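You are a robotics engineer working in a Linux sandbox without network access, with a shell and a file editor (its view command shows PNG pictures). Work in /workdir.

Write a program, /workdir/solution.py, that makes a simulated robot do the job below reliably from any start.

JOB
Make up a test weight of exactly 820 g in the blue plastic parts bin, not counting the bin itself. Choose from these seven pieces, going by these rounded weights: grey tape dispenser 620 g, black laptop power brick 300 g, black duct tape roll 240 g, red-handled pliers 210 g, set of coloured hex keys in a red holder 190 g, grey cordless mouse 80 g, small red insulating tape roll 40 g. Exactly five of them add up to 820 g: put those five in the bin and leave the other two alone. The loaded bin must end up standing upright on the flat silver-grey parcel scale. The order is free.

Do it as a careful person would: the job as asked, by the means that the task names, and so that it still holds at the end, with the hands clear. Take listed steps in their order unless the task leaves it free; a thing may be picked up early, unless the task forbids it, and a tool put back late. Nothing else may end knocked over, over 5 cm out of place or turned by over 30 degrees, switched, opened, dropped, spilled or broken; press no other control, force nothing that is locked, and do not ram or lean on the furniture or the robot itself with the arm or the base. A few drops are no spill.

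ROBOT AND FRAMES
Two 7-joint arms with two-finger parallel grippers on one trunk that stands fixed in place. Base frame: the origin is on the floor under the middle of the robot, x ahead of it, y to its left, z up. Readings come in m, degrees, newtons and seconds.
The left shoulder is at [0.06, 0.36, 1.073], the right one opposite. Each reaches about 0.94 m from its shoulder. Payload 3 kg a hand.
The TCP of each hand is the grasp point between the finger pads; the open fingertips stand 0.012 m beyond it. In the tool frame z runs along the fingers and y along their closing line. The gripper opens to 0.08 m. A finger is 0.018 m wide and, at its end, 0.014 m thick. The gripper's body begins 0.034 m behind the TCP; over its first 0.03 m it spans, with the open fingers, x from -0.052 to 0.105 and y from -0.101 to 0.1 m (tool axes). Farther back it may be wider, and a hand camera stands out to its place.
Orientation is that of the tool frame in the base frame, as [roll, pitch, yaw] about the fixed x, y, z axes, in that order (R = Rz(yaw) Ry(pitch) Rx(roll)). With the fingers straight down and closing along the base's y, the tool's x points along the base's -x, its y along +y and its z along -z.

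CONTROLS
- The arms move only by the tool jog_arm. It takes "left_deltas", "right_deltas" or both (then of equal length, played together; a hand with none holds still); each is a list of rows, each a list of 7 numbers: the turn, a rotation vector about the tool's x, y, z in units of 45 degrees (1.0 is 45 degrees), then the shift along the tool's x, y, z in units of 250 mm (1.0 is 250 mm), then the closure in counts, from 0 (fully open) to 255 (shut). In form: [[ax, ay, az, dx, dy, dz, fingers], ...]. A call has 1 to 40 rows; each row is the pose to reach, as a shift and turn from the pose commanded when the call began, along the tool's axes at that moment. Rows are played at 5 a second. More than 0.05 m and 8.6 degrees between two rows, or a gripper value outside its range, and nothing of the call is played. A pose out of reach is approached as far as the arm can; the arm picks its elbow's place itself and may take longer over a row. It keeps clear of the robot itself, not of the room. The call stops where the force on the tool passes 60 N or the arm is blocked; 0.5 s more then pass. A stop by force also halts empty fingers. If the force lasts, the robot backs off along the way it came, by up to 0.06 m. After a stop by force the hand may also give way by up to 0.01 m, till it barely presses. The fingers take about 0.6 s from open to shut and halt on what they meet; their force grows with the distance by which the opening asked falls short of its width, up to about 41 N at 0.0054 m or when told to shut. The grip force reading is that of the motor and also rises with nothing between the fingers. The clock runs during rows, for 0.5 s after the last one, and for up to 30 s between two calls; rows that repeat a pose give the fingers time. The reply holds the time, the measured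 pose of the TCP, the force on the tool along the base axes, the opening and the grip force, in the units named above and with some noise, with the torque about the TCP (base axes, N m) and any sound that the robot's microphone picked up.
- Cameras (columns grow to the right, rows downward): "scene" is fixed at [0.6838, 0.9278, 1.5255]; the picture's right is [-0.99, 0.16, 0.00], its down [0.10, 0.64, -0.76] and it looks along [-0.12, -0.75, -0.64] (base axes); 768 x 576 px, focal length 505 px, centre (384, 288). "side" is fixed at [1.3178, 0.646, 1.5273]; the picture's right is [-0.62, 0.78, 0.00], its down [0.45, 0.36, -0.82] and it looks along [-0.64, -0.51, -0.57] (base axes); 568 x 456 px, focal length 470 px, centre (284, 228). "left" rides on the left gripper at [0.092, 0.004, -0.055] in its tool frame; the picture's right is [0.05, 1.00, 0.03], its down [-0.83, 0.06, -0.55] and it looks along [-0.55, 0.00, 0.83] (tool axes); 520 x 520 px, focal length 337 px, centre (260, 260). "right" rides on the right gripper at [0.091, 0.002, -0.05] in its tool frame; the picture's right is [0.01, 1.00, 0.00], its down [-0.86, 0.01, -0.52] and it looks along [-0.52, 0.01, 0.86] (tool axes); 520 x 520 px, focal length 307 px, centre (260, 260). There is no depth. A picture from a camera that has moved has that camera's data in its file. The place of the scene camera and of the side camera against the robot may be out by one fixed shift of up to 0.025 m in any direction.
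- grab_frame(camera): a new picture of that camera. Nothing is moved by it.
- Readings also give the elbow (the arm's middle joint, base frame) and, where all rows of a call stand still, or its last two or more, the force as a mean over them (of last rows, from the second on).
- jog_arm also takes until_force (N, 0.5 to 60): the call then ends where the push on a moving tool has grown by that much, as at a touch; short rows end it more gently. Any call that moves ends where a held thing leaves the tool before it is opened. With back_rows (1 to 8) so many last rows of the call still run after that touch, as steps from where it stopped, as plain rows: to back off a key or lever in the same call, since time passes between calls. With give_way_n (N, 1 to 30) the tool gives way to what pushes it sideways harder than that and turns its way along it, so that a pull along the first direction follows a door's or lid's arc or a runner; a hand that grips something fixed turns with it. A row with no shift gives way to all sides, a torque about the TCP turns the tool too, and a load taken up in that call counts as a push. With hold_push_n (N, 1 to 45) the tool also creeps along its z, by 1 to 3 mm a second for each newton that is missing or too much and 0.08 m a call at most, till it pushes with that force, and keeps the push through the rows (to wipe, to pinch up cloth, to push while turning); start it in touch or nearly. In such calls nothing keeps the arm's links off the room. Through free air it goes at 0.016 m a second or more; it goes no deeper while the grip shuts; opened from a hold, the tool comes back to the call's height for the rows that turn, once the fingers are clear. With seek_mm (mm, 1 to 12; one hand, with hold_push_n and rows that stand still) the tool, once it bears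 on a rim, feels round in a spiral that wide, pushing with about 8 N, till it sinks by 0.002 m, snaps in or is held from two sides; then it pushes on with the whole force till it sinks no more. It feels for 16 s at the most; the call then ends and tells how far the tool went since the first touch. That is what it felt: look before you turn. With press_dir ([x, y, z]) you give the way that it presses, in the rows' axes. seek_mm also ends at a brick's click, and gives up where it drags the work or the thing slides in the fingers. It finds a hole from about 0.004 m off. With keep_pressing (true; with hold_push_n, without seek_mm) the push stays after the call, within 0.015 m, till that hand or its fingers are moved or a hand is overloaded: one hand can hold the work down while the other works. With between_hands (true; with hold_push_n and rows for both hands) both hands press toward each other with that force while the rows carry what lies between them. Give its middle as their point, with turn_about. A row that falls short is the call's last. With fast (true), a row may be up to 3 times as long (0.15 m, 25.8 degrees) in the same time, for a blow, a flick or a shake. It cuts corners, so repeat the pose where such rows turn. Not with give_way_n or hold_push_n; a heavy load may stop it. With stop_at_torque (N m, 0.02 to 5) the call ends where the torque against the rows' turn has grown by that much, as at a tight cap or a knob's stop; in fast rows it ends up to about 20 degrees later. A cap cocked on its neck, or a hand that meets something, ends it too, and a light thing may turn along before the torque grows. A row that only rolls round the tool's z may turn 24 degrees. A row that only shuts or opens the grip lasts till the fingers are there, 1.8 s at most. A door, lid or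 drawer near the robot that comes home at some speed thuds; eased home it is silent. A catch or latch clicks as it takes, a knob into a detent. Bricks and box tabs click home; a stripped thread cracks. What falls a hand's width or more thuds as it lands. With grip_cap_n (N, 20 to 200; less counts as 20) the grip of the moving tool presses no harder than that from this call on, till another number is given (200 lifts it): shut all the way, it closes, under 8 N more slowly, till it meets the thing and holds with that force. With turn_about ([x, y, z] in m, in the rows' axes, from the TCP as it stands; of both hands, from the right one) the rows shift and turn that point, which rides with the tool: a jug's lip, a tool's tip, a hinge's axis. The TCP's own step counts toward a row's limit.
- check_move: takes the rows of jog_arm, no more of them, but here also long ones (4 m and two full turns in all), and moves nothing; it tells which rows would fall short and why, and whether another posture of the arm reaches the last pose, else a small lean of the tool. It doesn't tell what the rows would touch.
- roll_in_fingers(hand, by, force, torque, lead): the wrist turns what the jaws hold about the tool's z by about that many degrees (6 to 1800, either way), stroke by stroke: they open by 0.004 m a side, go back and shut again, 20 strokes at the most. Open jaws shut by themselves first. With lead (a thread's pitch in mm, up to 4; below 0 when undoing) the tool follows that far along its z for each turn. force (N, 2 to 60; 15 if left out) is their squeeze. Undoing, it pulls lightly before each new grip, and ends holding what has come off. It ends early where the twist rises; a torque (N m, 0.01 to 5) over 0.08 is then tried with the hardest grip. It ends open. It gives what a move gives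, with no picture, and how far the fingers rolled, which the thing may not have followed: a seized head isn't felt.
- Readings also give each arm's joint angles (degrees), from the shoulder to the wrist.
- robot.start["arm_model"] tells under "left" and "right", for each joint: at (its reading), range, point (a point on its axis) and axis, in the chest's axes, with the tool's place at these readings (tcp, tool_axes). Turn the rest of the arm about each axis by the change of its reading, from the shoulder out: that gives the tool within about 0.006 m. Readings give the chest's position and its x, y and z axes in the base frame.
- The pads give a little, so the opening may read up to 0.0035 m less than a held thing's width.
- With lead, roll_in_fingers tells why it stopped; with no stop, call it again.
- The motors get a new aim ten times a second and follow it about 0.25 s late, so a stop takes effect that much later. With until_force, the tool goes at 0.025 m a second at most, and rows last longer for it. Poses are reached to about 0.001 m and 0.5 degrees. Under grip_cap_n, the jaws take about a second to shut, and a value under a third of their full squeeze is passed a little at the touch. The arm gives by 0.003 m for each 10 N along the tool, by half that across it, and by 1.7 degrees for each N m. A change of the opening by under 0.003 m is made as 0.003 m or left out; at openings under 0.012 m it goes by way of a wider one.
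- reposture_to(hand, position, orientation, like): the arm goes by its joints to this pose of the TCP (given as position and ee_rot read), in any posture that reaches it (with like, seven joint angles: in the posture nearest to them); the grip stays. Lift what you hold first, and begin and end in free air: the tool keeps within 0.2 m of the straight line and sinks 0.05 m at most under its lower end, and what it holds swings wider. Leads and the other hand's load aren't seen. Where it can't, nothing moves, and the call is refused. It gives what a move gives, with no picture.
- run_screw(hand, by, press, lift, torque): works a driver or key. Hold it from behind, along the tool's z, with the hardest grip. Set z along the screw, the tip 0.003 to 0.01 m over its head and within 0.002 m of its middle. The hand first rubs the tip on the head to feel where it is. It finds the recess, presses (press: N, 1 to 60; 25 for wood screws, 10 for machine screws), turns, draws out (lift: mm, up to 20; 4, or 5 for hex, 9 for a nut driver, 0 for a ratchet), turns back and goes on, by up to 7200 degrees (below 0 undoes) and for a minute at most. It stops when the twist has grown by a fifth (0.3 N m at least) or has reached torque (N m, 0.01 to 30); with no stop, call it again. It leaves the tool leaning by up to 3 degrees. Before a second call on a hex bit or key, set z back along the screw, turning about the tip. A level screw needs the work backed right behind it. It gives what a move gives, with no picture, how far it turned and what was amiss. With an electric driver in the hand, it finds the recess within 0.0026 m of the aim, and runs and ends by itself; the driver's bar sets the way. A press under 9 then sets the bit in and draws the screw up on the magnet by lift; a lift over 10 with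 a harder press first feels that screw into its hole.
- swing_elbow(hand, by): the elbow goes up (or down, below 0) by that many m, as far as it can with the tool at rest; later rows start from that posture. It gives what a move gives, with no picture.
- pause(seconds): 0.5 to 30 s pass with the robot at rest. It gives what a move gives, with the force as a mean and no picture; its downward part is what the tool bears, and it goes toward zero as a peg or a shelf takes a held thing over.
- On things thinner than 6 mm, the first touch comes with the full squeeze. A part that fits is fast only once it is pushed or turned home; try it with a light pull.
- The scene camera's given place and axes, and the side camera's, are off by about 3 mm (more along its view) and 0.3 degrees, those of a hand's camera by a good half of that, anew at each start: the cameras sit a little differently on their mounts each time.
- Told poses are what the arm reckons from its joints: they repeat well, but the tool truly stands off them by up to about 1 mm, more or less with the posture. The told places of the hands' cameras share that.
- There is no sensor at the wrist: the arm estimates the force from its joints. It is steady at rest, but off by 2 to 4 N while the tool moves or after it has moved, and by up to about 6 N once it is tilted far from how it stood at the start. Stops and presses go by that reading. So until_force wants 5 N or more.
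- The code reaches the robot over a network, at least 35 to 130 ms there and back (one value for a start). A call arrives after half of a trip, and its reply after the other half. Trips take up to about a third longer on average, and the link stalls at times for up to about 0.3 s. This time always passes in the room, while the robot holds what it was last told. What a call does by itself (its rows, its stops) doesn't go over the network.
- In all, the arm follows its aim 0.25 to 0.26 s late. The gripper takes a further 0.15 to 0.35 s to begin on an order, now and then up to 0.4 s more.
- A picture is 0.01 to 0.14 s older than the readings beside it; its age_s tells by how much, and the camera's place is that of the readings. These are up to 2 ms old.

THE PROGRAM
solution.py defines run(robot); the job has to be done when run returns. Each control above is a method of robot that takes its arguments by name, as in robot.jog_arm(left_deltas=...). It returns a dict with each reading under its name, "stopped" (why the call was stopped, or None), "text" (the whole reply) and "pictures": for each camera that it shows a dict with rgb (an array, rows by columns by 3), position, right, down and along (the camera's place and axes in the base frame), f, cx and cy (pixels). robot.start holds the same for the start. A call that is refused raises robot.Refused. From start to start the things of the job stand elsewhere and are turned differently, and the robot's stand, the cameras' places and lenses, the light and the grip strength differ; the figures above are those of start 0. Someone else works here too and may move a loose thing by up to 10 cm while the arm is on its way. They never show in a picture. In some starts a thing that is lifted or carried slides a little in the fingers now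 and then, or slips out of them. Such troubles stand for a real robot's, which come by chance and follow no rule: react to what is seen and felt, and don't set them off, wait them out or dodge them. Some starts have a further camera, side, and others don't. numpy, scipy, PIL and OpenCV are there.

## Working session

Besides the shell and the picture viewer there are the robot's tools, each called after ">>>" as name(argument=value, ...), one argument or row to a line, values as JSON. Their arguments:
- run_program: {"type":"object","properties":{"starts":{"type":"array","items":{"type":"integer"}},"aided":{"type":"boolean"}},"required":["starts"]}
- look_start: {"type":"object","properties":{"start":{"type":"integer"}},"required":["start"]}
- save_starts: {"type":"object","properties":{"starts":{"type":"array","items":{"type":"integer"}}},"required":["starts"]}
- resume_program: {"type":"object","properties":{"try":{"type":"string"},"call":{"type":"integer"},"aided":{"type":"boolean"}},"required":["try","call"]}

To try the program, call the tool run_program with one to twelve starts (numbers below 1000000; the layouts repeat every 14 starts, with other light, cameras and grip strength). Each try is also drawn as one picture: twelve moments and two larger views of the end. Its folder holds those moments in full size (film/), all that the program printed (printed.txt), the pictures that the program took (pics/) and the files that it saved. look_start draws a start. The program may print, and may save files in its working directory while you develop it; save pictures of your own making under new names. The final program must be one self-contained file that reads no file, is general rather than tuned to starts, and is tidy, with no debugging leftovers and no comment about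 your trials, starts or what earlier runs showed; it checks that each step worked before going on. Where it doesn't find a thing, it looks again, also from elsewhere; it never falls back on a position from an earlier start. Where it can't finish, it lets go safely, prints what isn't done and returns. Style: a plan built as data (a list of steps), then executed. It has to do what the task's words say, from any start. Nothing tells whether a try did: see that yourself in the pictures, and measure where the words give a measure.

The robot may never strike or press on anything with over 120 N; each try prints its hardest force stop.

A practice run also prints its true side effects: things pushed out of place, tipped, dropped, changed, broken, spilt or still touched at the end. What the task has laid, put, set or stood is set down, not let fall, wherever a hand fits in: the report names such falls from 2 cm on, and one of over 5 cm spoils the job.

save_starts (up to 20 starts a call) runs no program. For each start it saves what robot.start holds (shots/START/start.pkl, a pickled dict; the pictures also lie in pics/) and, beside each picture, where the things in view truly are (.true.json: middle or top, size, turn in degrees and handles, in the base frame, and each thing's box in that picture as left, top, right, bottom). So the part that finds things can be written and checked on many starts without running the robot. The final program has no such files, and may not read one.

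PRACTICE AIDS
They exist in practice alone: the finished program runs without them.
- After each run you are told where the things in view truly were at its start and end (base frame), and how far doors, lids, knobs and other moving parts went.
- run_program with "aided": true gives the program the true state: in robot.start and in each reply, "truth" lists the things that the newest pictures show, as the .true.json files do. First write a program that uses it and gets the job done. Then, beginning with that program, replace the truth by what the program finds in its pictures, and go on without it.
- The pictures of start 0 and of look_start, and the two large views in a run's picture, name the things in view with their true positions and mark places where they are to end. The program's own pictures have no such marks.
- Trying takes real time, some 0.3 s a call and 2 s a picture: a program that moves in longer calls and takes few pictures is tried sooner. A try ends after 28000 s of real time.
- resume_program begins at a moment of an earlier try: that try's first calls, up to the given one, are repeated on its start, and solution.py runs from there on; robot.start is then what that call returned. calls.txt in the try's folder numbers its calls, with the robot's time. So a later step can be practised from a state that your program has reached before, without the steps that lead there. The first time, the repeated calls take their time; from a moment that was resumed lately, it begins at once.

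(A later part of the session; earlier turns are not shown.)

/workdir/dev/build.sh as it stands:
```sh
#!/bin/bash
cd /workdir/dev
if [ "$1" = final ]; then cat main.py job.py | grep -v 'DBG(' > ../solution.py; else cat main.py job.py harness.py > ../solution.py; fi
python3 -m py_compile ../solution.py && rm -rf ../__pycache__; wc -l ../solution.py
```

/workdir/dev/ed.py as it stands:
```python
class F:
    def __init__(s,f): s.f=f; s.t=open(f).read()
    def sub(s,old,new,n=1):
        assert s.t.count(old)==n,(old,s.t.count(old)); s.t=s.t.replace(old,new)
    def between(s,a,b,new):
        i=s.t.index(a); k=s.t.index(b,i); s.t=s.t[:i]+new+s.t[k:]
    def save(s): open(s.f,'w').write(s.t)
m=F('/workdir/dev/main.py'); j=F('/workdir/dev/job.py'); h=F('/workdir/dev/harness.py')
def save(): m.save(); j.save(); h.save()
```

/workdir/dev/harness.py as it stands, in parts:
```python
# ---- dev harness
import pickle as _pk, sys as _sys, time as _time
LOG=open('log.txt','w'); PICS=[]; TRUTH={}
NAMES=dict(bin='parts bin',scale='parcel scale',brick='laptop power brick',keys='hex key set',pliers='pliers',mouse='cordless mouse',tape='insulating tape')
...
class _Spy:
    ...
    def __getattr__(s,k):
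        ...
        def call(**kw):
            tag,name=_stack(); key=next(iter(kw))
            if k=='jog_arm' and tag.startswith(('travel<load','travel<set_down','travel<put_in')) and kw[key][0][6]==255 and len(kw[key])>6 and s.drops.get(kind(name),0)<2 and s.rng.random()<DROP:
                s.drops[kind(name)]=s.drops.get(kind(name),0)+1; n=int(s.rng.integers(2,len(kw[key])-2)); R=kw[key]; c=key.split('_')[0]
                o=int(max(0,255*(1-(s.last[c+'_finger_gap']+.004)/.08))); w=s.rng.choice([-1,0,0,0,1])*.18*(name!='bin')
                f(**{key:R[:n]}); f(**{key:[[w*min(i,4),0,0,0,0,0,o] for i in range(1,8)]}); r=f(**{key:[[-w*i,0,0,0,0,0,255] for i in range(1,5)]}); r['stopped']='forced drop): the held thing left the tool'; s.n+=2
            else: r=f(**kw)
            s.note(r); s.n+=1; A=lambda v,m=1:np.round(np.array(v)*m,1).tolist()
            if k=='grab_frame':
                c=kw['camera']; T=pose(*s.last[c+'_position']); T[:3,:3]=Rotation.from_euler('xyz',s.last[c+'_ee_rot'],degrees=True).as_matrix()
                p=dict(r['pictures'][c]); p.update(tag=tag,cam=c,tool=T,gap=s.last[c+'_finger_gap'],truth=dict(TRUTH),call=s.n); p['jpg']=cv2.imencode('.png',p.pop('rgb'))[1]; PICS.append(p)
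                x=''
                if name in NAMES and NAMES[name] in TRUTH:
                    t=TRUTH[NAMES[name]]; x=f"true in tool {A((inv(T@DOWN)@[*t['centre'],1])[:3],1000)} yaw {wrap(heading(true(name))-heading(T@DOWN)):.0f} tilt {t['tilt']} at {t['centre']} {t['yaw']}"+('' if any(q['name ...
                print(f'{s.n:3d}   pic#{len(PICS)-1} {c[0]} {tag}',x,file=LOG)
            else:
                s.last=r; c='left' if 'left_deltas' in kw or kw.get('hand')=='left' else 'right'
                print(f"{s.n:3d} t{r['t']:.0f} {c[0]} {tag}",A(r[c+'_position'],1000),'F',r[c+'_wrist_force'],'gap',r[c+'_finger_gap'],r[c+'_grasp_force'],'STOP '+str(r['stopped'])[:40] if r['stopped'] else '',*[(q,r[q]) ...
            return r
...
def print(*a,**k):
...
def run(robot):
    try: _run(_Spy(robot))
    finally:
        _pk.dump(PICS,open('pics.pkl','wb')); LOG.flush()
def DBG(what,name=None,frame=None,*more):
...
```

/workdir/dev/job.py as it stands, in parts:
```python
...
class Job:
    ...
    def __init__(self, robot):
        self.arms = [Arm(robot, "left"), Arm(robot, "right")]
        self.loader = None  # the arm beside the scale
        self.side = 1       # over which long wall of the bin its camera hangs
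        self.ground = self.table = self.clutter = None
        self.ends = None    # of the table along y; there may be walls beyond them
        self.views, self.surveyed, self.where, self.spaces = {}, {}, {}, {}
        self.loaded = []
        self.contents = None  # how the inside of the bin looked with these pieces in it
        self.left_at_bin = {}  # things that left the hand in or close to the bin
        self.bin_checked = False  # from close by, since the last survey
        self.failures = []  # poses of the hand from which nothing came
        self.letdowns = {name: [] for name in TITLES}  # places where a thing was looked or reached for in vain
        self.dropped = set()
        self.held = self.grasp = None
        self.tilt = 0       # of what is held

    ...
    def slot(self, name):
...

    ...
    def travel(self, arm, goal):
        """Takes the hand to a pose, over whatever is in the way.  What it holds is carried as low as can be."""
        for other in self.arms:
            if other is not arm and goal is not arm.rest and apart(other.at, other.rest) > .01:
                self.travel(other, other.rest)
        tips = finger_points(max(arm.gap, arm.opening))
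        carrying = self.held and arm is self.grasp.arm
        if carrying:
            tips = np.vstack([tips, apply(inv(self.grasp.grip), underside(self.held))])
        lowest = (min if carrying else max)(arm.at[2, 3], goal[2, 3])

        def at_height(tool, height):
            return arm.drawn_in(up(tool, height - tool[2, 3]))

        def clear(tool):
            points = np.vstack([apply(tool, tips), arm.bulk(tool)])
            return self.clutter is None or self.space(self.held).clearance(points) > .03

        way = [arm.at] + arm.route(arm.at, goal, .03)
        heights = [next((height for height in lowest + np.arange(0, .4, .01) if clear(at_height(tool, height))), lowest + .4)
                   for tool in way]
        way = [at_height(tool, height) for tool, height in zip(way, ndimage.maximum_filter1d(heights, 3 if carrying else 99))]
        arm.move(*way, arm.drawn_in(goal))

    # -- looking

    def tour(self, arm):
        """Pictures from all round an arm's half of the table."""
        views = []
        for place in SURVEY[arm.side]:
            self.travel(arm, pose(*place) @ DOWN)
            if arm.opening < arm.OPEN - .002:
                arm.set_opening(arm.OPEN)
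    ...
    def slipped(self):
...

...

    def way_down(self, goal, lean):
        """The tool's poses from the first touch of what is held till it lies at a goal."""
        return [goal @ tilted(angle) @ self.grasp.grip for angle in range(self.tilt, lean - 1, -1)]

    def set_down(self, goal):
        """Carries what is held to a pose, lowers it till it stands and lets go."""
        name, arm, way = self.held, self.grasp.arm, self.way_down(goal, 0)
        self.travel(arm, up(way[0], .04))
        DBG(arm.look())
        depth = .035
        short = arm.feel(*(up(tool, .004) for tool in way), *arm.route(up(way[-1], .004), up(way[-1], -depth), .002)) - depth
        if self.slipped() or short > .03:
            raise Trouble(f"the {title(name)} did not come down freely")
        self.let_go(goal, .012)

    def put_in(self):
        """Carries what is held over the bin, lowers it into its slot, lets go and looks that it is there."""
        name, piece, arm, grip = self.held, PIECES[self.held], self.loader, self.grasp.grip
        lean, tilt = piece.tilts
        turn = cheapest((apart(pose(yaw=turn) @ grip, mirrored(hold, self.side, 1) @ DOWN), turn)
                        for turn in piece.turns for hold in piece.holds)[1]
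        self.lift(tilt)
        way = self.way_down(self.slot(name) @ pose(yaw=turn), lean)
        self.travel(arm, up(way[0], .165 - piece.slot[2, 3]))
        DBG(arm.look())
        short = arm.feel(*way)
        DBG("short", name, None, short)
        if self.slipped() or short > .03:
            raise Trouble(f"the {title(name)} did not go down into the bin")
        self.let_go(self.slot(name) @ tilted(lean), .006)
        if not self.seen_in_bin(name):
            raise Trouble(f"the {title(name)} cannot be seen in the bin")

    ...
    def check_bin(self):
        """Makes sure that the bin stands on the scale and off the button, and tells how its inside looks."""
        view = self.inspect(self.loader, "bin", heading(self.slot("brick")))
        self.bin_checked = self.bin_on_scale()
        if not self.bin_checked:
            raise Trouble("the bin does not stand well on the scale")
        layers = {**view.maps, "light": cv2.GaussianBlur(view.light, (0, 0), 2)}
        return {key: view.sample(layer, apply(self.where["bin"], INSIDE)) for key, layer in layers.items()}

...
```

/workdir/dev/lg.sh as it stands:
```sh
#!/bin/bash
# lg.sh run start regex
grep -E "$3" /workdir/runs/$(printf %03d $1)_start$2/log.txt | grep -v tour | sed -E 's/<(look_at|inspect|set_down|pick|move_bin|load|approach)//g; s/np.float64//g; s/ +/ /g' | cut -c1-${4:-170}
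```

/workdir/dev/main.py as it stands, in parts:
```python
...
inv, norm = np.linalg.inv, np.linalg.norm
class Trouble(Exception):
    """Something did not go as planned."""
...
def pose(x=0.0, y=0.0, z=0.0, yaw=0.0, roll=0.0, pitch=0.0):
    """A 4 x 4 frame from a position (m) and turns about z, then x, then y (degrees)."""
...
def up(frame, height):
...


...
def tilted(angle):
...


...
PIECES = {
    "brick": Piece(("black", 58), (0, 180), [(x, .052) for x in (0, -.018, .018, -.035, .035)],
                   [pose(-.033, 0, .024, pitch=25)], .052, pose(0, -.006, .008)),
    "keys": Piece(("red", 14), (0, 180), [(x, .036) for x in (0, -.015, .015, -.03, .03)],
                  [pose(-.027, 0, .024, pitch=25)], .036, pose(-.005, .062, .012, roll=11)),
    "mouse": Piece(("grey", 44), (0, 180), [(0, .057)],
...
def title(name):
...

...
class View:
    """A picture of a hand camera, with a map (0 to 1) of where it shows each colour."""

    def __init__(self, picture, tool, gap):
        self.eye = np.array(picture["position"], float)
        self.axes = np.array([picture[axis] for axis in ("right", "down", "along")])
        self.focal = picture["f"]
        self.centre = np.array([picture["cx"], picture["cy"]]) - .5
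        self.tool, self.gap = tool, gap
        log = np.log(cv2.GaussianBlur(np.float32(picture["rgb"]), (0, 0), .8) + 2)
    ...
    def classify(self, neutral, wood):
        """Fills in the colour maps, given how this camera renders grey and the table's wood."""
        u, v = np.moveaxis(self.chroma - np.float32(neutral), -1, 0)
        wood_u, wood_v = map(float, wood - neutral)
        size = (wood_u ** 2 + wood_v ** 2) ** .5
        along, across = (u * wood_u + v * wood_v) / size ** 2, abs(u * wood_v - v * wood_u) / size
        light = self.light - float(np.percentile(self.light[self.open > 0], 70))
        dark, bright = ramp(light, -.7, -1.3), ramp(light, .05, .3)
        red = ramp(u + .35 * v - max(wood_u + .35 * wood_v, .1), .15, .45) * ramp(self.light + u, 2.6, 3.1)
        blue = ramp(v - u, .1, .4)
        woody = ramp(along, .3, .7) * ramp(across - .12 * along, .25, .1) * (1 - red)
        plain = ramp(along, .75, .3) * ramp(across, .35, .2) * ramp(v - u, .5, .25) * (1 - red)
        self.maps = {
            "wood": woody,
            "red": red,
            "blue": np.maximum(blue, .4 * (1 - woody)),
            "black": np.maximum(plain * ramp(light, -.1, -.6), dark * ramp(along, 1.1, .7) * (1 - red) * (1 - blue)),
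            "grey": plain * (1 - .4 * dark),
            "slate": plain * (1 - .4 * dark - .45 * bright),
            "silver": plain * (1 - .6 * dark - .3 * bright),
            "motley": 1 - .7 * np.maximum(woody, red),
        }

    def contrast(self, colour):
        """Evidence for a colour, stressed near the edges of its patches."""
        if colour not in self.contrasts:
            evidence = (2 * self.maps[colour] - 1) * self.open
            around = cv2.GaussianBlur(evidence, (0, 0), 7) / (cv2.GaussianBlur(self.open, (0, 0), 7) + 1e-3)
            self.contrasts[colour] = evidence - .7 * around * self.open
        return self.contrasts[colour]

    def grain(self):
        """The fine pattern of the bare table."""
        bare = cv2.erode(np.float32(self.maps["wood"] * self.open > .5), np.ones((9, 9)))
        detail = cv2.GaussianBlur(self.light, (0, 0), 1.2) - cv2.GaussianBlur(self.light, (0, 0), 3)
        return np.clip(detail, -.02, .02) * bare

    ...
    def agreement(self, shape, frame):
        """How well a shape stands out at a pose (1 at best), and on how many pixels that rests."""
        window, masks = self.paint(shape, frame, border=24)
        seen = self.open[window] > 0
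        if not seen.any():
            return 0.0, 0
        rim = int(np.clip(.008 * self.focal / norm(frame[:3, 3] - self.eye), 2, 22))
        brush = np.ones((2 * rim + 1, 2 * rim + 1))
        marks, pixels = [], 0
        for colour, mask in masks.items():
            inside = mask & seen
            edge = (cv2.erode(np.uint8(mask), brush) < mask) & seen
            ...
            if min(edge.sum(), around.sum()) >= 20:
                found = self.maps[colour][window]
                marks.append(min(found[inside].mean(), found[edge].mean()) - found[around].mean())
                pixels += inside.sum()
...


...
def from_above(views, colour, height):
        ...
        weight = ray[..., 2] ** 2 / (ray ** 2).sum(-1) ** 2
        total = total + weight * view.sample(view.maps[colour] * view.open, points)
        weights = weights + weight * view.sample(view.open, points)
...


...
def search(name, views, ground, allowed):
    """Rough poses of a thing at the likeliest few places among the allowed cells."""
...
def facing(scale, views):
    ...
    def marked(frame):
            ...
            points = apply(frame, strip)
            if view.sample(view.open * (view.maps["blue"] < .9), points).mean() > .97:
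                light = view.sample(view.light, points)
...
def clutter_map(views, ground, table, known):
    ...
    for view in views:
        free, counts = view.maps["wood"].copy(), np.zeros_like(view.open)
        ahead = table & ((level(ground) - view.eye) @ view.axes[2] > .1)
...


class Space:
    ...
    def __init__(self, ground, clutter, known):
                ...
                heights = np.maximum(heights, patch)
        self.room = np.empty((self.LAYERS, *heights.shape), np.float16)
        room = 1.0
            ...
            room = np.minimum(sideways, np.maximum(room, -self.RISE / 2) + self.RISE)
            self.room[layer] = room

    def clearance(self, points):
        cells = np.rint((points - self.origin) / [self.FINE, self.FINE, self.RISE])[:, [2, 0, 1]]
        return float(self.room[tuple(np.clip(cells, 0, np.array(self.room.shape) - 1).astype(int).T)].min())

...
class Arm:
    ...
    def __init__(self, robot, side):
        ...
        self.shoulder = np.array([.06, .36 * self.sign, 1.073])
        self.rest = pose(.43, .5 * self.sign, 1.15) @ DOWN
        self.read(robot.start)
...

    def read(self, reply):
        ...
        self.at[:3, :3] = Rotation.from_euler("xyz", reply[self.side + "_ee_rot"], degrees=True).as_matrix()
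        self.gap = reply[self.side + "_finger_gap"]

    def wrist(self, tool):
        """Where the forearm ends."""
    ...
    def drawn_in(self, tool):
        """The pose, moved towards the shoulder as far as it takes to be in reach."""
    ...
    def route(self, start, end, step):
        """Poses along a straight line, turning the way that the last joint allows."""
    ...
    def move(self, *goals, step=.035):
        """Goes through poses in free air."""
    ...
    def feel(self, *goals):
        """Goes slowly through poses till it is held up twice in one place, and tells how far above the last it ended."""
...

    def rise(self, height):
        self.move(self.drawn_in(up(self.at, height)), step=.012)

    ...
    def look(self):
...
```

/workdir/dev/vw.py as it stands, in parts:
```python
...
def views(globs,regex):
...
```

```bash
cd /workdir/dev; python3 - <<'E'
from ed import *
# memory
m.sub('''        self.maps = {
            "wood": woody,''','''        maps = {
            "wood": woody,''')
m.sub('''            "motley": 1 - .7 * np.maximum(woody, red),
        }
''','''            "motley": 1 - .7 * np.maximum(woody, red),
        }
        self.chroma, self.maps = None, {colour: np.uint8(255 * found + .5) for colour, found in maps.items()}

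    def shows(self, colour, window=np.s_[:]):
        """Where the picture shows a colour, from 0 to 1."""
        return self.maps[colour][window] / np.float32(255)
''')
m.sub('"""A picture of a hand camera, with a map (0 to 1) of where it shows each colour."""','"""A picture of a hand camera, with a map of where it shows each colour."""')
m.sub('(2 * self.maps[colour] - 1)','(2 * self.shows(colour) - 1)')
m.sub('self.maps["wood"] * self.open','self.shows("wood") * self.open')
m.sub('found = self.maps[colour][window]\n','found = self.shows(colour, window)\n')
m.sub('view.maps[colour] * view.open','view.shows(colour) * view.open')
m.sub('view.maps["blue"]','view.shows("blue")')
m.sub('view.maps["wood"].copy()','view.shows("wood")')
j.sub('layers = {**view.maps, "light": cv2.GaussianBlur(view.light, (0, 0), 2)}','layers = {colour: view.shows(colour) for colour in view.maps} | {"light": cv2.GaussianBlur(view.light, (0, 0), 2)}')
m.sub('''        self.room = np.empty((self.LAYERS, *heights.shape), np.float16)''','''        self.millimetres = np.empty((self.LAYERS, *heights.shape), np.int8)''')
m.sub('''            self.room[layer] = room
''','''            self.millimetres[layer] = np.rint(1000 * np.clip(room, -.12, .12))
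''')
m.sub('''        return float(self.room[tuple(np.clip(cells, 0, np.array(self.room.shape) - 1).astype(int).T)].min())''',
'''        cells = np.clip(cells, 0, np.array(self.millimetres.shape) - 1).astype(int)
        return float(self.millimetres[tuple(cells.T)].min()) / 1000''')
j.sub('''        self.bin_checked = False
        self.views = {arm''','''        self.bin_checked = False
        self.views.clear()
        self.views = {arm''')
# elbow
m.sub('''        self.gap = reply[self.side + "_finger_gap"]
''','''        self.gap = reply[self.side + "_finger_gap"]
        self.joints = reply[self.side + "_joint angles"]
''')
m.sub('''    def rise(self, height):''','''    def tuck_elbow(self):
        """Swings the elbow back up if it has wandered sideways, where there may be a wall."""
        if abs(self.joints[2]) > 20:
            self.read(self.robot.swing_elbow(hand=self.side, by=.3))

    def rise(self, height):''')
m.sub('pose(.43, .5 * self.sign, 1.15)','pose(.43, .43 * self.sign, 1.15)')
j.between('        way = [at_height(tool, height) for tool, height in zip(way, ndimage','    # -- looking','''        heights = np.maximum.accumulate(ndimage.maximum_filter1d(heights, 3 if carrying else 99))
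        if not carrying:
            arm.tuck_elbow()
        way = [at_height(tool, height) for tool, height in zip(way, heights)]
        if carrying:
            arm.move(*way)
            arm.feel(arm.drawn_in(goal))
        else:
            arm.move(*way, arm.drawn_in(goal))

''')
j.sub('''        if not carrying:
            arm.tuck_elbow()
''','')
j.sub('''        else:
            arm.move(*way, arm.drawn_in(goal))''','''        else:
            arm.tuck_elbow()
            arm.move(*way, arm.drawn_in(goal))''')
j.sub('''Takes the hand to a pose, over whatever is in the way.  What it holds is carried as low as can be.''','''Takes the hand to a pose, over whatever is in the way.  What it holds is raised no sooner than need be.''')
j.between('    def way_down(self, goal, lean):','        if self.slipped() or short > .03:\n            raise Trouble(f"the {title(name)} did not come','''    def deliver(self, goal, height, lean=0):
        """Carries what is held to a height over a pose and lowers it there.  Tells how far above it came to a halt."""
        arm = self.grasp.arm
        way = [goal @ tilted(angle) @ self.grasp.grip for angle in range(self.tilt, lean - 1, -1)]
        self.travel(arm, up(way[0], height))
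        DBG(arm.look())
        short = arm.feel(way[0])
        if self.tilt > lean and short < .03:
            short = arm.feel(*(up(tool, short + .004) for tool in way), way[-1])
        return short

    def set_down(self, goal):
        """Carries what is held to a pose, lowers it till it stands and lets go."""
        name, arm = self.held, self.grasp.arm
        short = self.deliver(up(goal, .004), .035)
        arm.feel(*arm.route(arm.at, up(arm.at, -.04), .002))
''')
j.sub('''        way = self.way_down(self.slot(name) @ pose(yaw=turn), lean)
        self.travel(arm, up(way[0], .165 - piece.slot[2, 3]))
        DBG(arm.look())
        short = arm.feel(*way)
''','''        short = self.deliver(self.slot(name) @ pose(yaw=turn), .165 - piece.slot[2, 3], lean)
''')
j.sub('name, piece, arm, grip = self.held, PIECES[self.held], self.loader, self.grasp.grip','name, piece, grip = self.held, PIECES[self.held], self.grasp.grip')
h.sub("tag.startswith(('travel<load','travel<set_down','travel<put_in')) and","tag.startswith('travel<deliver') and 'until_force' not in kw and")
h.sub("r[c+'_grasp_force'],'STOP '","r[c+'_grasp_force'],'E%d'%(1000*abs(r[c+'_elbow'][1])),'J',[round(a) for a in r[c+'_joint angles']],k*(k!='jog_arm'),*re.findall('hardest press.*',r['text']),'STOP '")
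h.sub("import pickle as _pk,","import re, resource, pickle as _pk,")
h.sub("LOG=open('log.txt','w')","LOG=open('log.txt','w',buffering=1)")
h.sub("LOG.flush()","print('RSS',resource.getrusage(0).ru_maxrss//1000,'cpu',_time.process_time(),file=LOG)")
save()
E
sed -i 's/(look_at|inspect|set_down/(deliver|look_at|inspect|set_down/' lg.sh; ./build.sh; sed -n '/def travel/,/# -- looking/p' job.py
```

```text
1363 ../solution.py
    def travel(self, arm, goal):
        """Takes the hand to a pose, over whatever is in the way.  What it holds is raised no sooner than need be."""
        for other in self.arms:
            if other is not arm and goal is not arm.rest and apart(other.at, other.rest) > .01:
                self.travel(other, other.rest)
        tips = finger_points(max(arm.gap, arm.opening))
        carrying = self.held and arm is self.grasp.arm
        if carrying:
            tips = np.vstack([tips, apply(inv(self.grasp.grip), underside(self.held))])
        lowest = (min if carrying else max)(arm.at[2, 3], goal[2, 3])

        def at_height(tool, height):
            return arm.drawn_in(up(tool, height - tool[2, 3]))

        def clear(tool):
            points = np.vstack([apply(tool, tips), arm.bulk(tool)])
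            return self.clutter is None or self.space(self.held).clearance(points) > .03

        way = [arm.at] + arm.route(arm.at, goal, .03)
        heights = [next((height for height in lowest + np.arange(0, .4, .01) if clear(at_height(tool, height))), lowest + .4)
                   for tool in way]
        heights = np.maximum.accumulate(ndimage.maximum_filter1d(heights, 3 if carrying else 99))
        way = [at_height(tool, height) for tool, height in zip(way, heights)]
        if carrying:
            arm.move(*way)
            arm.feel(arm.drawn_in(goal))
        else:
            arm.tuck_elbow()
            arm.move(*way, arm.drawn_in(goal))

    # -- looking
```

```bash
cd /workdir/dev; python3 - <<'E'
from ed import *
j.sub("lowest = (min if carrying else max)(arm.at[2, 3], goal[2, 3])","lowest = arm.at[2, 3] if carrying else max(arm.at[2, 3], goal[2, 3])")
save()
E
./build.sh
```

```text
1363 ../solution.py
```

>>> run_program(
  starts=[102,103,105,106,107,108,109],
  aided=true,
)

```text
start 102: the program ran to its end; ended at 2445 s after 1210 calls; force stops 1, the hardest at 60 N; side effects: none; picture: runs/021_start102/film.png
truly, at the start (base frame, m): laptop power brick middle [0.721, 0.437, 0.797], turned -120.0 degrees; parts bin middle [0.708, -0.223, 0.846], turned 2.0 degrees; hex key set middle [0.839, 0.051, 0.797], turned -104.0 degrees; pliers middle [0.716, 0.234, 0.791], turned -162.0 degrees; cordless mouse middle [0.708, 0.15, 0.801], turned -80.0 degrees; insulating tape middle [0.656, 0.029, 0.793], turned 19.0 degrees; parcel scale middle [0.737, -0.49, 0.792], turned -56.0 degrees; sixteen amp breaker lever middle [0.901, 0.384, 0.867], turned to -35.0 degrees (shut -35.0, open 35.0)
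truly, at the end (base frame, m): laptop power brick middle [0.743, -0.475, 0.819], turned -151.0 degrees; parts bin middle [0.748, -0.482, 0.864], turned 30.0 degrees; hex key set middle [0.772, -0.533, 0.819], turned -148.0 degrees; pliers middle [0.742, -0.458, 0.84], turned 119.0 degrees; cordless mouse middle [0.648, -0.243, 0.801], turned 135.0 degrees; insulating tape middle [0.727, -0.344, 0.814], turned 28.0 degrees; parcel scale middle [0.732, -0.488, 0.792], turned -59.0 degrees; light bulb box middle [0.618, 0.675, 0.842], turned 19.0 degrees
truly, parts that move: sixteen amp breaker lever turns from -35 (shut) to 35 (open) degrees: -35 at the start, -35 to -35 on the way, -35 at the end; parcel scale tare button slides from 0 (shut) to 2 (open) mm: -0 at the start, -0 to -0 on the way, -0 at the end
Trying to put the mouse in the bin: it slipped out of the fingers.
Trying to put the mouse in the bin: the mouse cannot be brought to a good place.
Trying to put the mouse in the bin: the mouse cannot be brought to a good place.
Trying to put the mouse in the bin: the mouse cannot be brought to a good place.
Trying to put the mouse in the bin: the mouse cannot be brought to a good place.
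Trying to put the mouse in the bin: the mouse cannot be brought to a good place.
Trying to put the mouse in the bin: the mouse cannot be brought to a good place.
Trying to put the insulating tape in the bin: it slipped out of the fingers.
Trying to put the insulating tape in the bin: the right arm stopped short (stopped in row 9 (right hand): the force on the tool passed its limit at 60 N (the readings are from after the stop); the commanded pose is now the measured one).
Trying to put the insulating tape in the bin: the right arm stopped short (out of reach).
Trying to put the insulating tape in the bin: the right arm stopped short (out of reach).
Trying to put the insulating tape in the bin: the right arm stopped short (out of reach).
Trying to put the insulating tape in the bin: the right arm stopped short (out of reach).
Trying to put the insulating tape in the bin: the right arm stopped short (out of reach).
Not done: put the mouse in the bin; put the insulating tape in the bin.

start 103: the program ran to its end; ended at 3849 s after 1849 calls; force stops 0; side effects: none; picture: runs/021_start103/film.png
truly, at the start (base frame, m): laptop power brick middle [0.684, 0.465, 0.785], turned 0.0 degrees; parts bin middle [0.654, -0.197, 0.834], turned 107.0 degrees; hex key set middle [0.807, -0.01, 0.786], turned 107.0 degrees; pliers middle [0.705, 0.237, 0.779], turned 90.0 degrees; cordless mouse middle [0.78, 0.157, 0.79], turned 170.0 degrees; insulating tape middle [0.614, -0.061, 0.781], turned 72.0 degrees; parcel scale middle [0.734, -0.456, 0.781], turned 8.0 degrees
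truly, at the end (base frame, m): laptop power brick middle [0.682, -0.171, 0.785], turned -69.0 degrees; parts bin middle [0.731, -0.442, 0.852], turned 100.0 degrees; hex key set middle [0.791, -0.436, 0.808], turned 100.0 degrees; pliers middle [0.577, -0.01, 0.775], turned 113.0 degrees; cordless mouse middle [0.704, 0.017, 0.79], turned -167.0 degrees; insulating tape middle [0.796, -0.463, 0.831], turned 85.0 degrees; parcel scale middle [0.734, -0.456, 0.781], turned 8.0 degrees
truly, parts that move: sixteen amp breaker lever turns from -35 (shut) to 35 (open) degrees: -35 at the start, -35 to -35 on the way, -35 at the end; parcel scale tare button slides from 0 (shut) to 2 (open) mm: -0 at the start, -0 to -0 on the way, -0 at the end
Trying to put the power brick in the bin: it slipped out of the fingers.
Trying to put the power brick in the bin: the power brick cannot be brought to a good place.
Trying to put the power brick in the bin: the power brick cannot be brought to a good place.
Trying to put the power brick in the bin: the power brick cannot be brought to a good place.
Trying to put the power brick in the bin: the power brick cannot be brought to a good place.
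Trying to put the power brick in the bin: the power brick cannot be brought to a good place.
Trying to put the power brick in the bin: the power brick cannot be brought to a good place.
Trying to put the hex keys in the bin: it slipped out of the fingers.
Trying to put the hex keys in the bin: it slipped out of the fingers.
Trying to put the mouse in the bin: it slipped out of the fingers.
Trying to put the mouse in the bin: the mouse cannot be brought to a good place.
Trying to put the mouse in the bin: the mouse cannot be brought to a good place.
Trying to put the mouse in the bin: the mouse cannot be brought to a good place.
Trying to put the mouse in the bin: the mouse cannot be brought to a good place.
Trying to put the mouse in the bin: the mouse cannot be brought to a good place.
Trying to put the mouse in the bin: the mouse cannot be brought to a good place.
Trying to put the pliers in the bin: the pliers cannot be brought to a good place.
Trying to put the pliers in the bin: the pliers cannot be made out.
Trying to put the pliers in the bin: the pliers cannot be made out.
Trying to put the pliers in the bin: the pliers cannot be made out.
Trying to put the pliers in the bin: the pliers cannot be made out.
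Trying to put the pliers in the bin: the pliers cannot be made out.
Not done: put the power brick in the bin; put the mouse in the bin; put the pliers in the bin.

start 105: the program ran to its end; ended at 629 s after 286 calls; force stops 0; side effects: none; picture: runs/021_start105/film.png
truly, at the start (base frame, m): laptop power brick middle [0.735, 0.161, 0.789], turned 179.0 degrees; parts bin middle [0.634, -0.11, 0.838], turned -104.0 degrees; hex key set middle [0.682, 0.235, 0.789], turned 4.0 degrees; pliers middle [0.669, 0.321, 0.783], turned 7.0 degrees; cordless mouse middle [0.648, 0.48, 0.793], turned -144.0 degrees; insulating tape middle [0.598, 0.112, 0.785], turned -62.0 degrees; parcel scale middle [0.737, -0.399, 0.784], turned -17.0 degrees; duct tape middle [0.883, -0.003, 0.799], turned -1.0 degrees
truly, at the end (base frame, m): laptop power brick middle [0.734, -0.385, 0.811], turned 72.0 degrees; parts bin middle [0.742, -0.387, 0.856], turned 73.0 degrees; hex key set middle [0.8, -0.411, 0.811], turned -107.0 degrees; pliers middle [0.713, -0.36, 0.834], turned -179.0 degrees; cordless mouse middle [0.751, -0.403, 0.843], turned 159.0 degrees; insulating tape middle [0.804, -0.436, 0.835], turned -65.0 degrees; parcel scale middle [0.737, -0.399, 0.784], turned -17.0 degrees
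truly, parts that move: sixteen amp breaker lever turns from -35 (shut) to 35 (open) degrees: -35 at the start, -35 to -35 on the way, -35 at the end; parcel scale tare button slides from 0 (shut) to 2 (open) mm: -0 at the start, -0 to -0 on the way, -0 at the end
The bin stands on the scale with the five pieces in it.

start 106: the program ran to its end; ended at 1895 s after 956 calls; force stops 0; side effects: scale was pushed out of place; scale hangs over the edge; picture: runs/021_start106/film.png
truly, at the start (base frame, m): laptop power brick middle [0.719, 0.417, 0.784], turned -56.0 degrees; parts bin middle [0.675, -0.214, 0.833], turned -89.0 degrees; hex key set middle [0.682, 0.201, 0.784], turned -146.0 degrees; pliers middle [0.713, 0.314, 0.778], turned -16.0 degrees; cordless mouse middle [0.759, -0.025, 0.788], turned -126.0 degrees; insulating tape middle [0.603, 0.012, 0.78], turned -162.0 degrees; parcel scale middle [0.748, -0.448, 0.779], turned 0.0 degrees
truly, at the end (base frame, m): laptop power brick middle [0.729, -0.499, 0.806], turned 110.0 degrees; parts bin middle [0.738, -0.497, 0.851], turned 110.0 degrees; hex key set middle [0.795, -0.482, 0.806], turned -69.0 degrees; pliers middle [0.717, -0.497, 0.831], turned -161.0 degrees; cordless mouse middle [0.684, -0.187, 0.788], turned -61.0 degrees; insulating tape middle [0.81, -0.508, 0.83], turned -130.0 degrees; parcel scale middle [0.742, -0.52, 0.779], turned 27.0 degrees; light bulb box middle [0.635, 0.636, 0.829], turned 28.0 degrees
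truly, parts that move: sixteen amp breaker lever turns from -35 (shut) to 35 (open) degrees: -35 at the start, -35 to -35 on the way, -35 at the end; parcel scale tare button slides from 0 (shut) to 2 (open) mm: -0 at the start, -0 to -0 on the way, -0 at the end
Trying to stand the bin on the scale: the bin does not stand well on the scale.
Trying to put the mouse in the bin: it slipped out of the fingers.
Trying to put the mouse in the bin: the mouse cannot be brought to a good place.
Trying to put the mouse in the bin: the mouse cannot be brought to a good place.
Trying to put the mouse in the bin: the mouse cannot be brought to a good place.
Trying to put the mouse in the bin: the mouse cannot be brought to a good place.
Trying to put the mouse in the bin: the mouse cannot be brought to a good place.
Trying to put the mouse in the bin: the mouse cannot be brought to a good place.
Not done: put the mouse in the bin.

start 107: the program ran to its end; ended at 991 s after 470 calls; force stops 0; side effects: none; picture: runs/021_start107/film.png
truly, at the start (base frame, m): laptop power brick middle [0.73, 0.466, 0.785], turned 12.0 degrees; parts bin middle [0.7, -0.162, 0.834], turned -169.0 degrees; hex key set middle [0.819, 0.099, 0.786], turned 162.0 degrees; pliers middle [0.776, 0.34, 0.779], turned -113.0 degrees; cordless mouse middle [0.655, 0.148, 0.79], turned 133.0 degrees; insulating tape middle [0.606, 0.018, 0.781], turned 66.0 degrees; parcel scale middle [0.732, -0.445, 0.781], turned 102.0 degrees; sixteen amp breaker lever middle [0.9, 0.402, 0.856], turned to -35.0 degrees (shut -35.0, open 35.0); sixteen amp breaker middle [0.91, 0.404, 0.818], turned 9.0 degrees
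truly, at the end (base frame, m): laptop power brick middle [0.722, -0.455, 0.807], turned -166.0 degrees; parts bin middle [0.719, -0.447, 0.852], turned -168.0 degrees; hex key set middle [0.702, -0.391, 0.808], turned 10.0 degrees; pliers middle [0.722, -0.485, 0.847], turned -81.0 degrees; cordless mouse middle [0.719, -0.449, 0.839], turned -77.0 degrees; insulating tape middle [0.676, -0.396, 0.831], turned -20.0 degrees; parcel scale middle [0.732, -0.445, 0.781], turned 102.0 degrees; mug middle [0.637, 0.62, 0.819], turned 102.0 degrees
truly, parts that move: sixteen amp breaker lever turns from -35 (shut) to 35 (open) degrees: -35 at the start, -35 to -35 on the way, -35 at the end; parcel scale tare button slides from 0 (shut) to 2 (open) mm: -0 at the start, -0 to -0 on the way, -0 at the end
Trying to put the hex keys in the bin: it slipped out of the fingers.
Trying to put the insulating tape in the bin: it slipped out of the fingers.
Trying to put the pliers in the bin: it slipped out of the fingers.
Trying to put the pliers in the bin: it slipped out of the fingers.
The bin stands on the scale with the five pieces in it.

start 108: the program ran to its end; ended at 717 s after 332 calls; force stops 0; side effects: none; picture: runs/021_start108/film.png
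truly, at the start (base frame, m): laptop power brick middle [0.655, 0.178, 0.804], turned 10.0 degrees; parts bin middle [0.673, -0.229, 0.852], turned -168.0 degrees; hex key set middle [0.75, 0.057, 0.804], turned 112.0 degrees; pliers middle [0.7, 0.339, 0.798], turned -37.0 degrees; cordless mouse middle [0.716, 0.482, 0.808], turned -7.0 degrees; insulating tape middle [0.607, 0.089, 0.799], turned 93.0 degrees; parcel scale middle [0.695, -0.476, 0.799], turned 103.0 degrees
truly, at the end (base frame, m): laptop power brick middle [0.678, -0.476, 0.826], turned -165.0 degrees; parts bin middle [0.677, -0.466, 0.87], turned -167.0 degrees; hex key set middle [0.657, -0.408, 0.826], turned 12.0 degrees; pliers middle [0.682, -0.5, 0.861], turned -80.0 degrees; cordless mouse middle [0.67, -0.461, 0.857], turned -73.0 degrees; insulating tape middle [0.627, -0.413, 0.849], turned 32.0 degrees; parcel scale middle [0.695, -0.476, 0.799], turned 103.0 degrees
truly, parts that move: sixteen amp breaker lever turns from -35 (shut) to 35 (open) degrees: -35 at the start, -35 to -35 on the way, -35 at the end; parcel scale tare button slides from 0 (shut) to 2 (open) mm: -0 at the start, -0 to -0 on the way, -0 at the end
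Trying to put the hex keys in the bin: it slipped out of the fingers.
The bin stands on the scale with the five pieces in it.

start 109: the program ran to its end; ended at 679 s after 300 calls; force stops 0; side effects: none; picture: runs/021_start109/film.png
truly, at the start (base frame, m): laptop power brick middle [0.785, 0.126, 0.803], turned 41.0 degrees; parts bin middle [0.702, -0.141, 0.852], turned 60.0 degrees; hex key set middle [0.73, 0.434, 0.803], turned -124.0 degrees; pliers middle [0.713, 0.286, 0.797], turned -147.0 degrees; cordless mouse middle [0.727, 0.203, 0.807], turned -75.0 degrees; insulating tape middle [0.653, 0.081, 0.799], turned -86.0 degrees; parcel scale middle [0.739, -0.42, 0.798], turned -139.0 degrees
truly, at the end (base frame, m): laptop power brick middle [0.741, -0.44, 0.825], turned 132.0 degrees; parts bin middle [0.748, -0.435, 0.87], turned 131.0 degrees; hex key set middle [0.788, -0.39, 0.825], turned 130.0 degrees; pliers middle [0.716, -0.453, 0.867], turned -136.0 degrees; cordless mouse middle [0.739, -0.435, 0.857], turned 42.0 degrees; insulating tape middle [0.774, -0.371, 0.849], turned 145.0 degrees; parcel scale middle [0.739, -0.42, 0.798], turned -139.0 degrees; lid middle [0.716, 0.628, 0.999], turned -106.0 degrees; pen pot middle [0.585, 0.566, 0.838], turned -157.0 degrees; parcel scale tare button middle [0.641, -0.392, 0.808], slid to -0.0 (shut 0.0, open 0.002); water bottle middle [0.716, 0.628, 0.896], turned -106.0 degrees
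truly, parts that move: parcel scale tare button slides from 0 (shut) to 2 (open) mm: -0 at the start, -0 to -0 on the way, -0 at the end; sixteen amp breaker lever turns from -35 (shut) to 35 (open) degrees: -35 at the start, -35 to -35 on the way, -35 at the end
The bin stands on the scale with the five pieces in it.
```

```bash
cd /workdir/dev; grep -h RSS ../runs/021*/log.txt; for s in 102 103 105 106 107 108 109; do for c in l r; do grep -E " t[0-9]+ $c " ../runs/021_start$s/log.txt | grep -oE " E[0-9]+" | sort | tail -1; done; grep -oh "hardest press.*N" ../runs/021_start$s/log.txt | tail -1; done | tr '\n' ' '; echo; ./lg.sh 21 106 '>>>|## .*mouse' 150 | sed -n '1,28p'; echo; ./lg.sh 21 106 ' bin|scale' 210 | sed -n '1,40p'
```

```text
RSS 395 cpu 170.002381923
RSS 521 cpu 353.654515807
RSS 274 cpu 66.741254114
RSS 364 cpu 145.021629369
RSS 305 cpu 106.858439055
RSS 288 cpu 87.080716066
RSS 275 cpu 70.550814528
 E494  E440  E496  E433  E472  E425  E496  E432  E497  E412  E471  E514  E477  E447 
 ## survey mouse at [ 0.759 -0.022 0.769] 144 err [ 0.4 2.8 -0.5] 180 1.07
 ## survey mouse at [ 0.759 -0.022 0.771] 142 err [0.2 2.7 1.4] 178 1.16
 ## survey mouse at [ 0.759 -0.022 0.771] 142 err [0.4 2.8 1.4] 178 1.121
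>>> Trying to stand the bin on the scale: the bin does not stand well on the scale.
 ## survey mouse at [ 0.759 -0.022 0.771] 142 err [0.3 3.1 1.4] 178 1.115
 ## survey mouse at [ 0.759 -0.022 0.771] 142 err [0.3 3.1 1.4] 178 1.109
 ## inspect mouse at [ 0.76 -0.024 0.771] 143 err [1. 1.2 1.4] 179 1.528
 ## grasp mouse 0.046 right [-0.008 0. 0.018] [-0. 0. 22.] 0.073 None
 ## hover mouse at [ 0.756 -0.021 0.771] 145 err [-2.6 4.3 1.4] -179 0.007 1.463 1.523
>>> Trying to put the mouse in the bin: it slipped out of the fingers.
 ## survey mouse at [ 0.762 -0.019 0.776] 153 err [-2.2 -0.2 6.4] 180 1.345
 ## inspect mouse at [ 0.759 -0.02 0.776] 153 err [-5. -1.3 6.4] 180 1.377
 ## grasp mouse 1.464 right [-0.001 0.003 0.049] [-111.228 8.114 -43.507] 0 (array([ 0.722, -0.088]), 153)
 ## hover mouse at [ 0.757 -0.021 0.776] 152 err [-7.2 -2.3 6.4] 179 0.003 1.476 1.43
 ## inspect mouse at [ 0.727 -0.086 0.776] 146 err [-0.9 -0.9 6.4] 178 1.496
 ## grasp mouse 1.381 right [0. 0.005 0.045] [-92.949 -0.139 -24.792] 0 (array([ 0.682, -0.158]), 153)
 ## hover mouse at [ 0.725 -0.088 0.776] 146 err [-3.4 -2.8 6.4] 178 0.003 1.189 1.266
 ## inspect mouse at [ 0.684 -0.154 0.776] 176 err [-3. -1.5 6.4] -179 1.556
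 ## inspect mouse at [ 0.684 -0.154 0.776] 175 err [-2.5 -1.8 6.4] -180 1.576
 ## inspect mouse at [ 0.685 -0.154 0.776] 175 err [-2. -1.8 6.4] -180 1.587
 ## grasp mouse 2.028 right [0. 0.005 0.045] [-113.421 9.05 -23.18 ] 0 (array([ 0.684, -0.234]), 175)
 ## hover mouse at [ 0.683 -0.157 0.776] 175 err [-3.7 -4.5 6.4] -180 0.003 1.184 1.302
 ## inspect mouse at [ 0.688 -0.229 0.776] -162 err [ 0.2 -2.6 6.4] 180 1.616
 ## inspect mouse at [ 0.687 -0.229 0.776] -161 err [-0.8 -2.9 6.4] -179 1.627
 ## inspect mouse at [ 0.688 -0.229 0.776] -162 err [-0.2 -3. 6.4] 180 1.647
 ## grasp mouse 2.05 right [0. 0.005 0.045] [-116.674 10.405 -22.63 ] 0 (array([ 0.687, -0.149]), -161)
 ## hover mouse at [ 0.686 -0.232 0.776] -163 err [-1.8 -6.2 6.4] 179 0.004 1.115 1.248
 ## inspect mouse at [ 0.687 -0.157 0.776] -160 err [-1.6 -3.2 6.4] -179 1.48

 ## survey bin at [ 0.677 -0.215 0.769] 91 err [ 1.9 -1. -1. ] 0 1.067
 ## survey scale at [ 0.748 -0.451 0.77 ] -1 err [ 0.5 -2.9 -0.5] -1 1.583
 ## survey bin at [ 0.677 -0.214 0.771] 91 err [ 2.1 -0. 0.9] 0 1.137
 ## survey scale at [ 0.749 -0.45 0.771] -0 err [ 1. -1.5 1.4] -0 1.732
 39 t129 r travel scale [747.1, -394.4, 1042.5] F [-1.4, -2.7, 1.2] gap 0.0197 0.1 E350 J [1, 28, 3, 86, -31, 72, -74] 
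 40 t130 r travel scale [747.2, -394.4, 1042.4] F [-1.6, -2.7, 1.3] gap 0.0197 0.2 E350 J [1, 28, 3, 86, -31, 72, -74] 
 41 t131 r travel scale [749.1, -395.6, 1041.9] F [-1.9, -2.5, 1.4] gap 0.0197 0.1 E350 J [1, 28, 3, 85, -31, 72, -74] 
 42 t133 r look_at scale [749.1, -395.7, 1042.3] F [-1.9, -2.6, 1.4] gap 0.0796 0.0 E350 J [1, 28, 3, 85, -31, 72, -74] 
 43 pic#14 r look_at scale true in tool [77.9, 0.4, -256.9] yaw -90 tilt 0 at [0.748, -0.448, 0.779] 0.0
 ## inspect scale at [ 0.749 -0.449 0.771] -0 err [ 1.3 -0.8 1.4] -0 1.751
 44 t138 r travel bin [622.2, -216.2, 1037.9] F [-1.5, 0.7, 0.2] gap 0.0796 0.0 E339 J [-4, -1, 18, 135, -17, 19, -152] 
 45 pic#15 r look_at bin true in tool [51.0, -0.9, -205.4] yaw -90 tilt 0 at [0.675, -0.214, 0.833] -89.0
 ## inspect bin at [ 0.677 -0.213 0.771] 91 err [1.7 1.5 0.9] 0 2.048
 ## grasp bin 0.195 right [0.073 0. 0.105] [90. 0. 0.] 0.05 (array([ 0.749, -0.435]), -90)
 46 t141 r travel bin [674.7, -138.5, 936.4] F [-1.2, -0.5, 0.2] gap 0.0495 0.1 E324 J [2, 28, 20, 102, -12, 52, -154] 
 47 pic#16 r approach bin true in tool [1.2, 75.3, -103.5] yaw -90 tilt 0 at [0.675, -0.214, 0.833] -89.0
 ## hover bin at [ 0.666 -0.213 0.771] 91 err [-9.1 1.3 0.9] 0 0.011 1.723 1.75
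 48 t145 r pick bin [675.7, -139.2, 876.9] F [-1.3, -0.1, 0.7] gap 0.0495 0.1 E320 J [3, 33, 18, 103, -14, 46, -153] 
 49 t146 r pick bin [675.4, -139.1, 876.9] F [0.0, -0.9, 2.4] gap 0.0031 26.0 E321 J [3, 33, 18, 103, -14, 46, -152] 
 50 pic#17 r pick bin true in tool [1.7, 72.6, -44.4] yaw -90 tilt 0 at [0.675, -0.212, 0.833] -89.0
 51 t148 r lift bin [675.6, -139.3, 906.5] F [-1.4, -0.6, -0.7] gap 0.0027 25.5 E324 J [2, 31, 20, 103, -13, 49, -154] 
 52 pic#18 r lift bin true in tool [2.8, 70.3, -69.9] yaw -90 tilt 3 at [0.674, -0.209, 0.836] -89.0
 53 t156 r travel bin [748.9, -508.7, 929.0] F [-1.3, -1.1, 0.8] gap 0.0027 25.3 E379 J [1, 37, -16, 88, 11, 56, -18] 
 54 t157 r travel bin [748.9, -508.5, 928.8] F [-1.7, -1.5, 0.8] gap 0.0027 26.4 E379 J [1, 37, -16, 88, 11, 56, -18] 
 55 t158 r travel bin [748.9, -506.9, 926.2] F [-1.4, -0.7, -0.1] gap 0.0027 25.7 E378 J [1, 37, -16, 88, 12, 57, -18] 
 56 t159 r travel bin [749.6, -508.7, 933.6] F [-1.0, -1.0, -1.0] gap 0.0027 26.3 E379 J [1, 37, -16, 88, 12, 57, -18] 
 57 pic#19 r deliver bin true in tool [2.9, 68.4, -78.8] yaw -90 tilt 4 at [0.753, -0.44, 0.855] 90.0
 58 t161 r deliver bin [749.5, -509.1, 924.0] F [-0.7, -0.9, 1.6] gap 0.0027 26.0 E381 J [0, 37, -16, 88, 12, 56, -18] STOP stopped in row 5 (right hand): the force
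 59 t162 r deliver bin [749.3, -508.6, 923.8] F [-1.0, -1.3, 0.7] gap 0.0027 26.2 E380 J [0, 37, -16, 88, 11, 56, -19] STOP stopped in row 4 (right hand): the force
 60 t164 r set_down bin [749.3, -508.6, 923.8] F [-1.7, -1.2, 0.7] gap 0.0027 26.3 E380 J [0, 37, -16, 88, 11, 56, -19] STOP stopped in row 4 (right hand): the force
 61 t165 r set_down bin [749.4, -508.6, 923.8] F [-1.1, -0.9, 1.4] gap 0.0027 26.1 E380 J [0, 37, -16, 88, 11, 56, -19] STOP stopped in row 4 (right hand): the force
 62 t166 r let_go bin [749.4, -508.6, 923.7] F [-1.5, -0.5, 0.8] gap 0.0146 0.1 E380 J [0, 37, -16, 88, 11, 56, -19] 
 63 t168 r let_go bin [749.1, -508.0, 968.8] F [-1.8, -1.4, 0.0] gap 0.0146 0.0 E380 J [1, 34, -16, 86, 10, 61, -18] 
 ## survey bin at [ 0.754 -0.436 0.789] -90 err [ 2.4 -1. 0.9] 0 1.53
 ## survey scale at [ 0.743 -0.522 0.771] 27 err [ 0.5 -1.9 1.4] 0 1.652
 98 t238 r travel bin [754.2, -381.3, 1057.1] F [-2.2, -1.3, 0.3] gap 0.0799 0.1 E346 J [2, 29, 4, 82, -31, 74, -75] 
 99 pic#34 r look_at<check_bin bin true in tool [48.6, 2.0, -207.4] yaw 180 tilt 0 at [0.752, -0.435, 0.851] 90.0
 ## inspect bin at [ 0.753 -0.436 0.789] -90 err [ 1.1 -1. 0.9] 0 2.111
>>> Trying to stand the bin on the scale: the bin does not stand well on the scale.
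 ## survey bin at [ 0.754 -0.436 0.789] -90 err [ 2.2 -0.8 0.9] 0 1.543
```

```bash
cd /workdir/dev; cat > y8.py <<'E'
import glob,re,sys,numpy as np
n=0
for f in sorted(sum((glob.glob(f'/workdir/runs/{g}/log.txt') for g in sys.argv[1].split(',')),[])):
    ref=None; slips=open(f).read().count('slipped out'); g=0
    for l in open(f):
        q=re.search(r'pick.*gap \S+ (\S+)',l)
        if q: g=q[1]
        m=re.search(r'pic#\d+ (\w) (\w+)\S* (.*?) true in tool \[([^\]]*)\] yaw (\S+) tilt (\d+)',l)
        if not m or 'STALE' in l: continue
        v=np.array([*map(float,m[4].split(',')),float(m[5]),float(m[6])])
        if m[2]=='pick': ref=v; n+=1
        elif m[2] in('lift','deliver','set_down','put_in','load') and ref is not None:
            d=v-ref; d[3]=(d[3]+180)%360-180
            if np.linalg.norm(d[:3])>(9 if 'pliers' in m[3] else 4.5): print(f.split('/')[3],'slips',slips,'grip',g,m[2],m[3],np.round(d))
print(n)
E
python3 y8.py '014*,015*,018*,019*,021*'; n=$(grep -n "limit at 60" ../runs/021_start102/log.txt | head -1 | cut -d: -f1); sed -n "$((n-22)),$((n+22))p" ../runs/021_start102/log.txt | sed -E 's/ +/ /g' | grep -v "tour" | cut -c1-220
```

```text
014_start0 slips 0 grip 41.0 lift bin [ -0.  -1. -30.   0.   0.]
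014_start5 slips 0 grip 39.1 set_down brick [ 16.  -1. -36.   0.   0.]
015_start4 slips 0 grip 32.1 set_down tape [-200.   -1. -114.  -15.    0.]
018_start10 slips 2 grip 31.5 lift mouse [ 4. -3. -4.  7. 12.]
018_start10 slips 2 grip 31.5 set_down mouse [ 4. -3. -4.  7.  8.]
019_start101 slips 5 grip 23.3 lift bin [ -1.   1. -30.   0.   0.]
019_start111 slips 0 grip 56.3 set_down bin [ 2.  0. -7.  0.  2.]
021_start106 slips 1 grip 26.0 lift bin [  1.  -2. -26.   0.   3.]
021_start106 slips 1 grip 26.0 deliver bin [  1.  -4. -34.   0.   4.]
021_start107 slips 4 grip 35.1 lift tape [  3.  -0. -10.  -1.   1.]
021_start107 slips 4 grip 35.2 deliver pliers [ -0.  -2. -11.  -2.  22.]
021_start108 slips 1 grip 28.3 deliver mouse [-2. -3. -6.  0.  4.]
021_start109 slips 0 grip 37.8 deliver bin [ -2.  -4. -30.  -1.   4.]
362
 ## survey bin at [ 0.748 -0.482 0.801] -147 err [ 0.3 -1.4 -0.1] -1 1.38
 ## survey scale at [ 0.737 -0.49 0.783] -56 err [-0.4 0.2 0.4] -0 1.791
 ## survey tape on edge at [ 0.727 -0.344 0.783] 26 err [ 0.3 0.1 -21.1] -2 1.396
 ## survey pliers at [0.718 0.229 0.783] -162 err [-0.1 2.3 0.4] 0 1.417
 ## survey mouse at [ 0.649 -0.242 0.785] -136 err [1.4 0.7 2.4] -1 1.32
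877 t1810 r travel<look_at<inspect bin [745.7, -428.6, 1068.9] F [1.1, -1.5, 0.2] gap 0.0798 0.0 E362 J [-2, 25, 4, 87, -32, 70, -80] 
878 pic#238 r look_at<inspect<check_bin bin true in tool [50.2, 1.0, -205.4] yaw 121 tilt 0 at [0.748, -0.481, 0.864] 34.0
 ## inspect bin at [ 0.748 -0.482 0.801] -146 err [ 0.1 -1.1 -0.1] -0 2.008
879 t1812 r travel<look_at<inspect bin [745.0, -428.0, 1069.1] F [1.6, -1.5, 0.5] gap 0.0798 0.0 E362 J [-2, 24, 4, 88, -32, 70, -80] 
880 pic#239 r look_at<inspect<check_bin bin true in tool [49.8, 0.8, -205.9] yaw 120 tilt 0 at [0.748, -0.481, 0.864] 34.0
 ## inspect bin at [ 0.748 -0.482 0.801] -146 err [ 0.1 -1.1 -0.1] -0 2.01
 ## loaded tape at [ 0.755 -0.551 0.844] 34 err [ 28.2 -206.7 39.9] 6 in bin [ -59. -125. 12.] tilt 90 0.0
881 t1816 r travel<look_at<inspect tape on edge [700.2, -297.1, 987.1] F [-0.3, -1.6, 1.1] gap 0.0798 0.1 E339 J [2, 18, 9, 110, -40, 49, -83] 
882 pic#240 r look_at<inspect<approach tape on edge true in tool [33.3, 0.4, -178.3] yaw -92 tilt 90 at [0.727, -0.344, 0.814] 28.0
 ## inspect tape on edge at [ 0.728 -0.343 0.783] 29 err [ 0.6 0.7 -21.1] 1 1.778
 ## grasp tape on edge 4.57 right [0. 0. 0.074] [94.01 0. 0. ] 0 (array([ 0.727, -0.264]), 26)
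883 t1820 r travel<approach<load tape on edge [726.6, -342.5, 938.1] F [0.6, -1.6, -0.4] gap 0.0014 0.0 E386 J [-12, 30, 16, 98, -9, 54, -116] STOP stopped in row 9 (right hand): the force
>>> Trying to put the insulating tape in the bin: the right arm stopped short (stopped in row 9 (right hand): the force on the tool passed its limit at 60 N (the readings are from after the stop); the commanded pose is n
```

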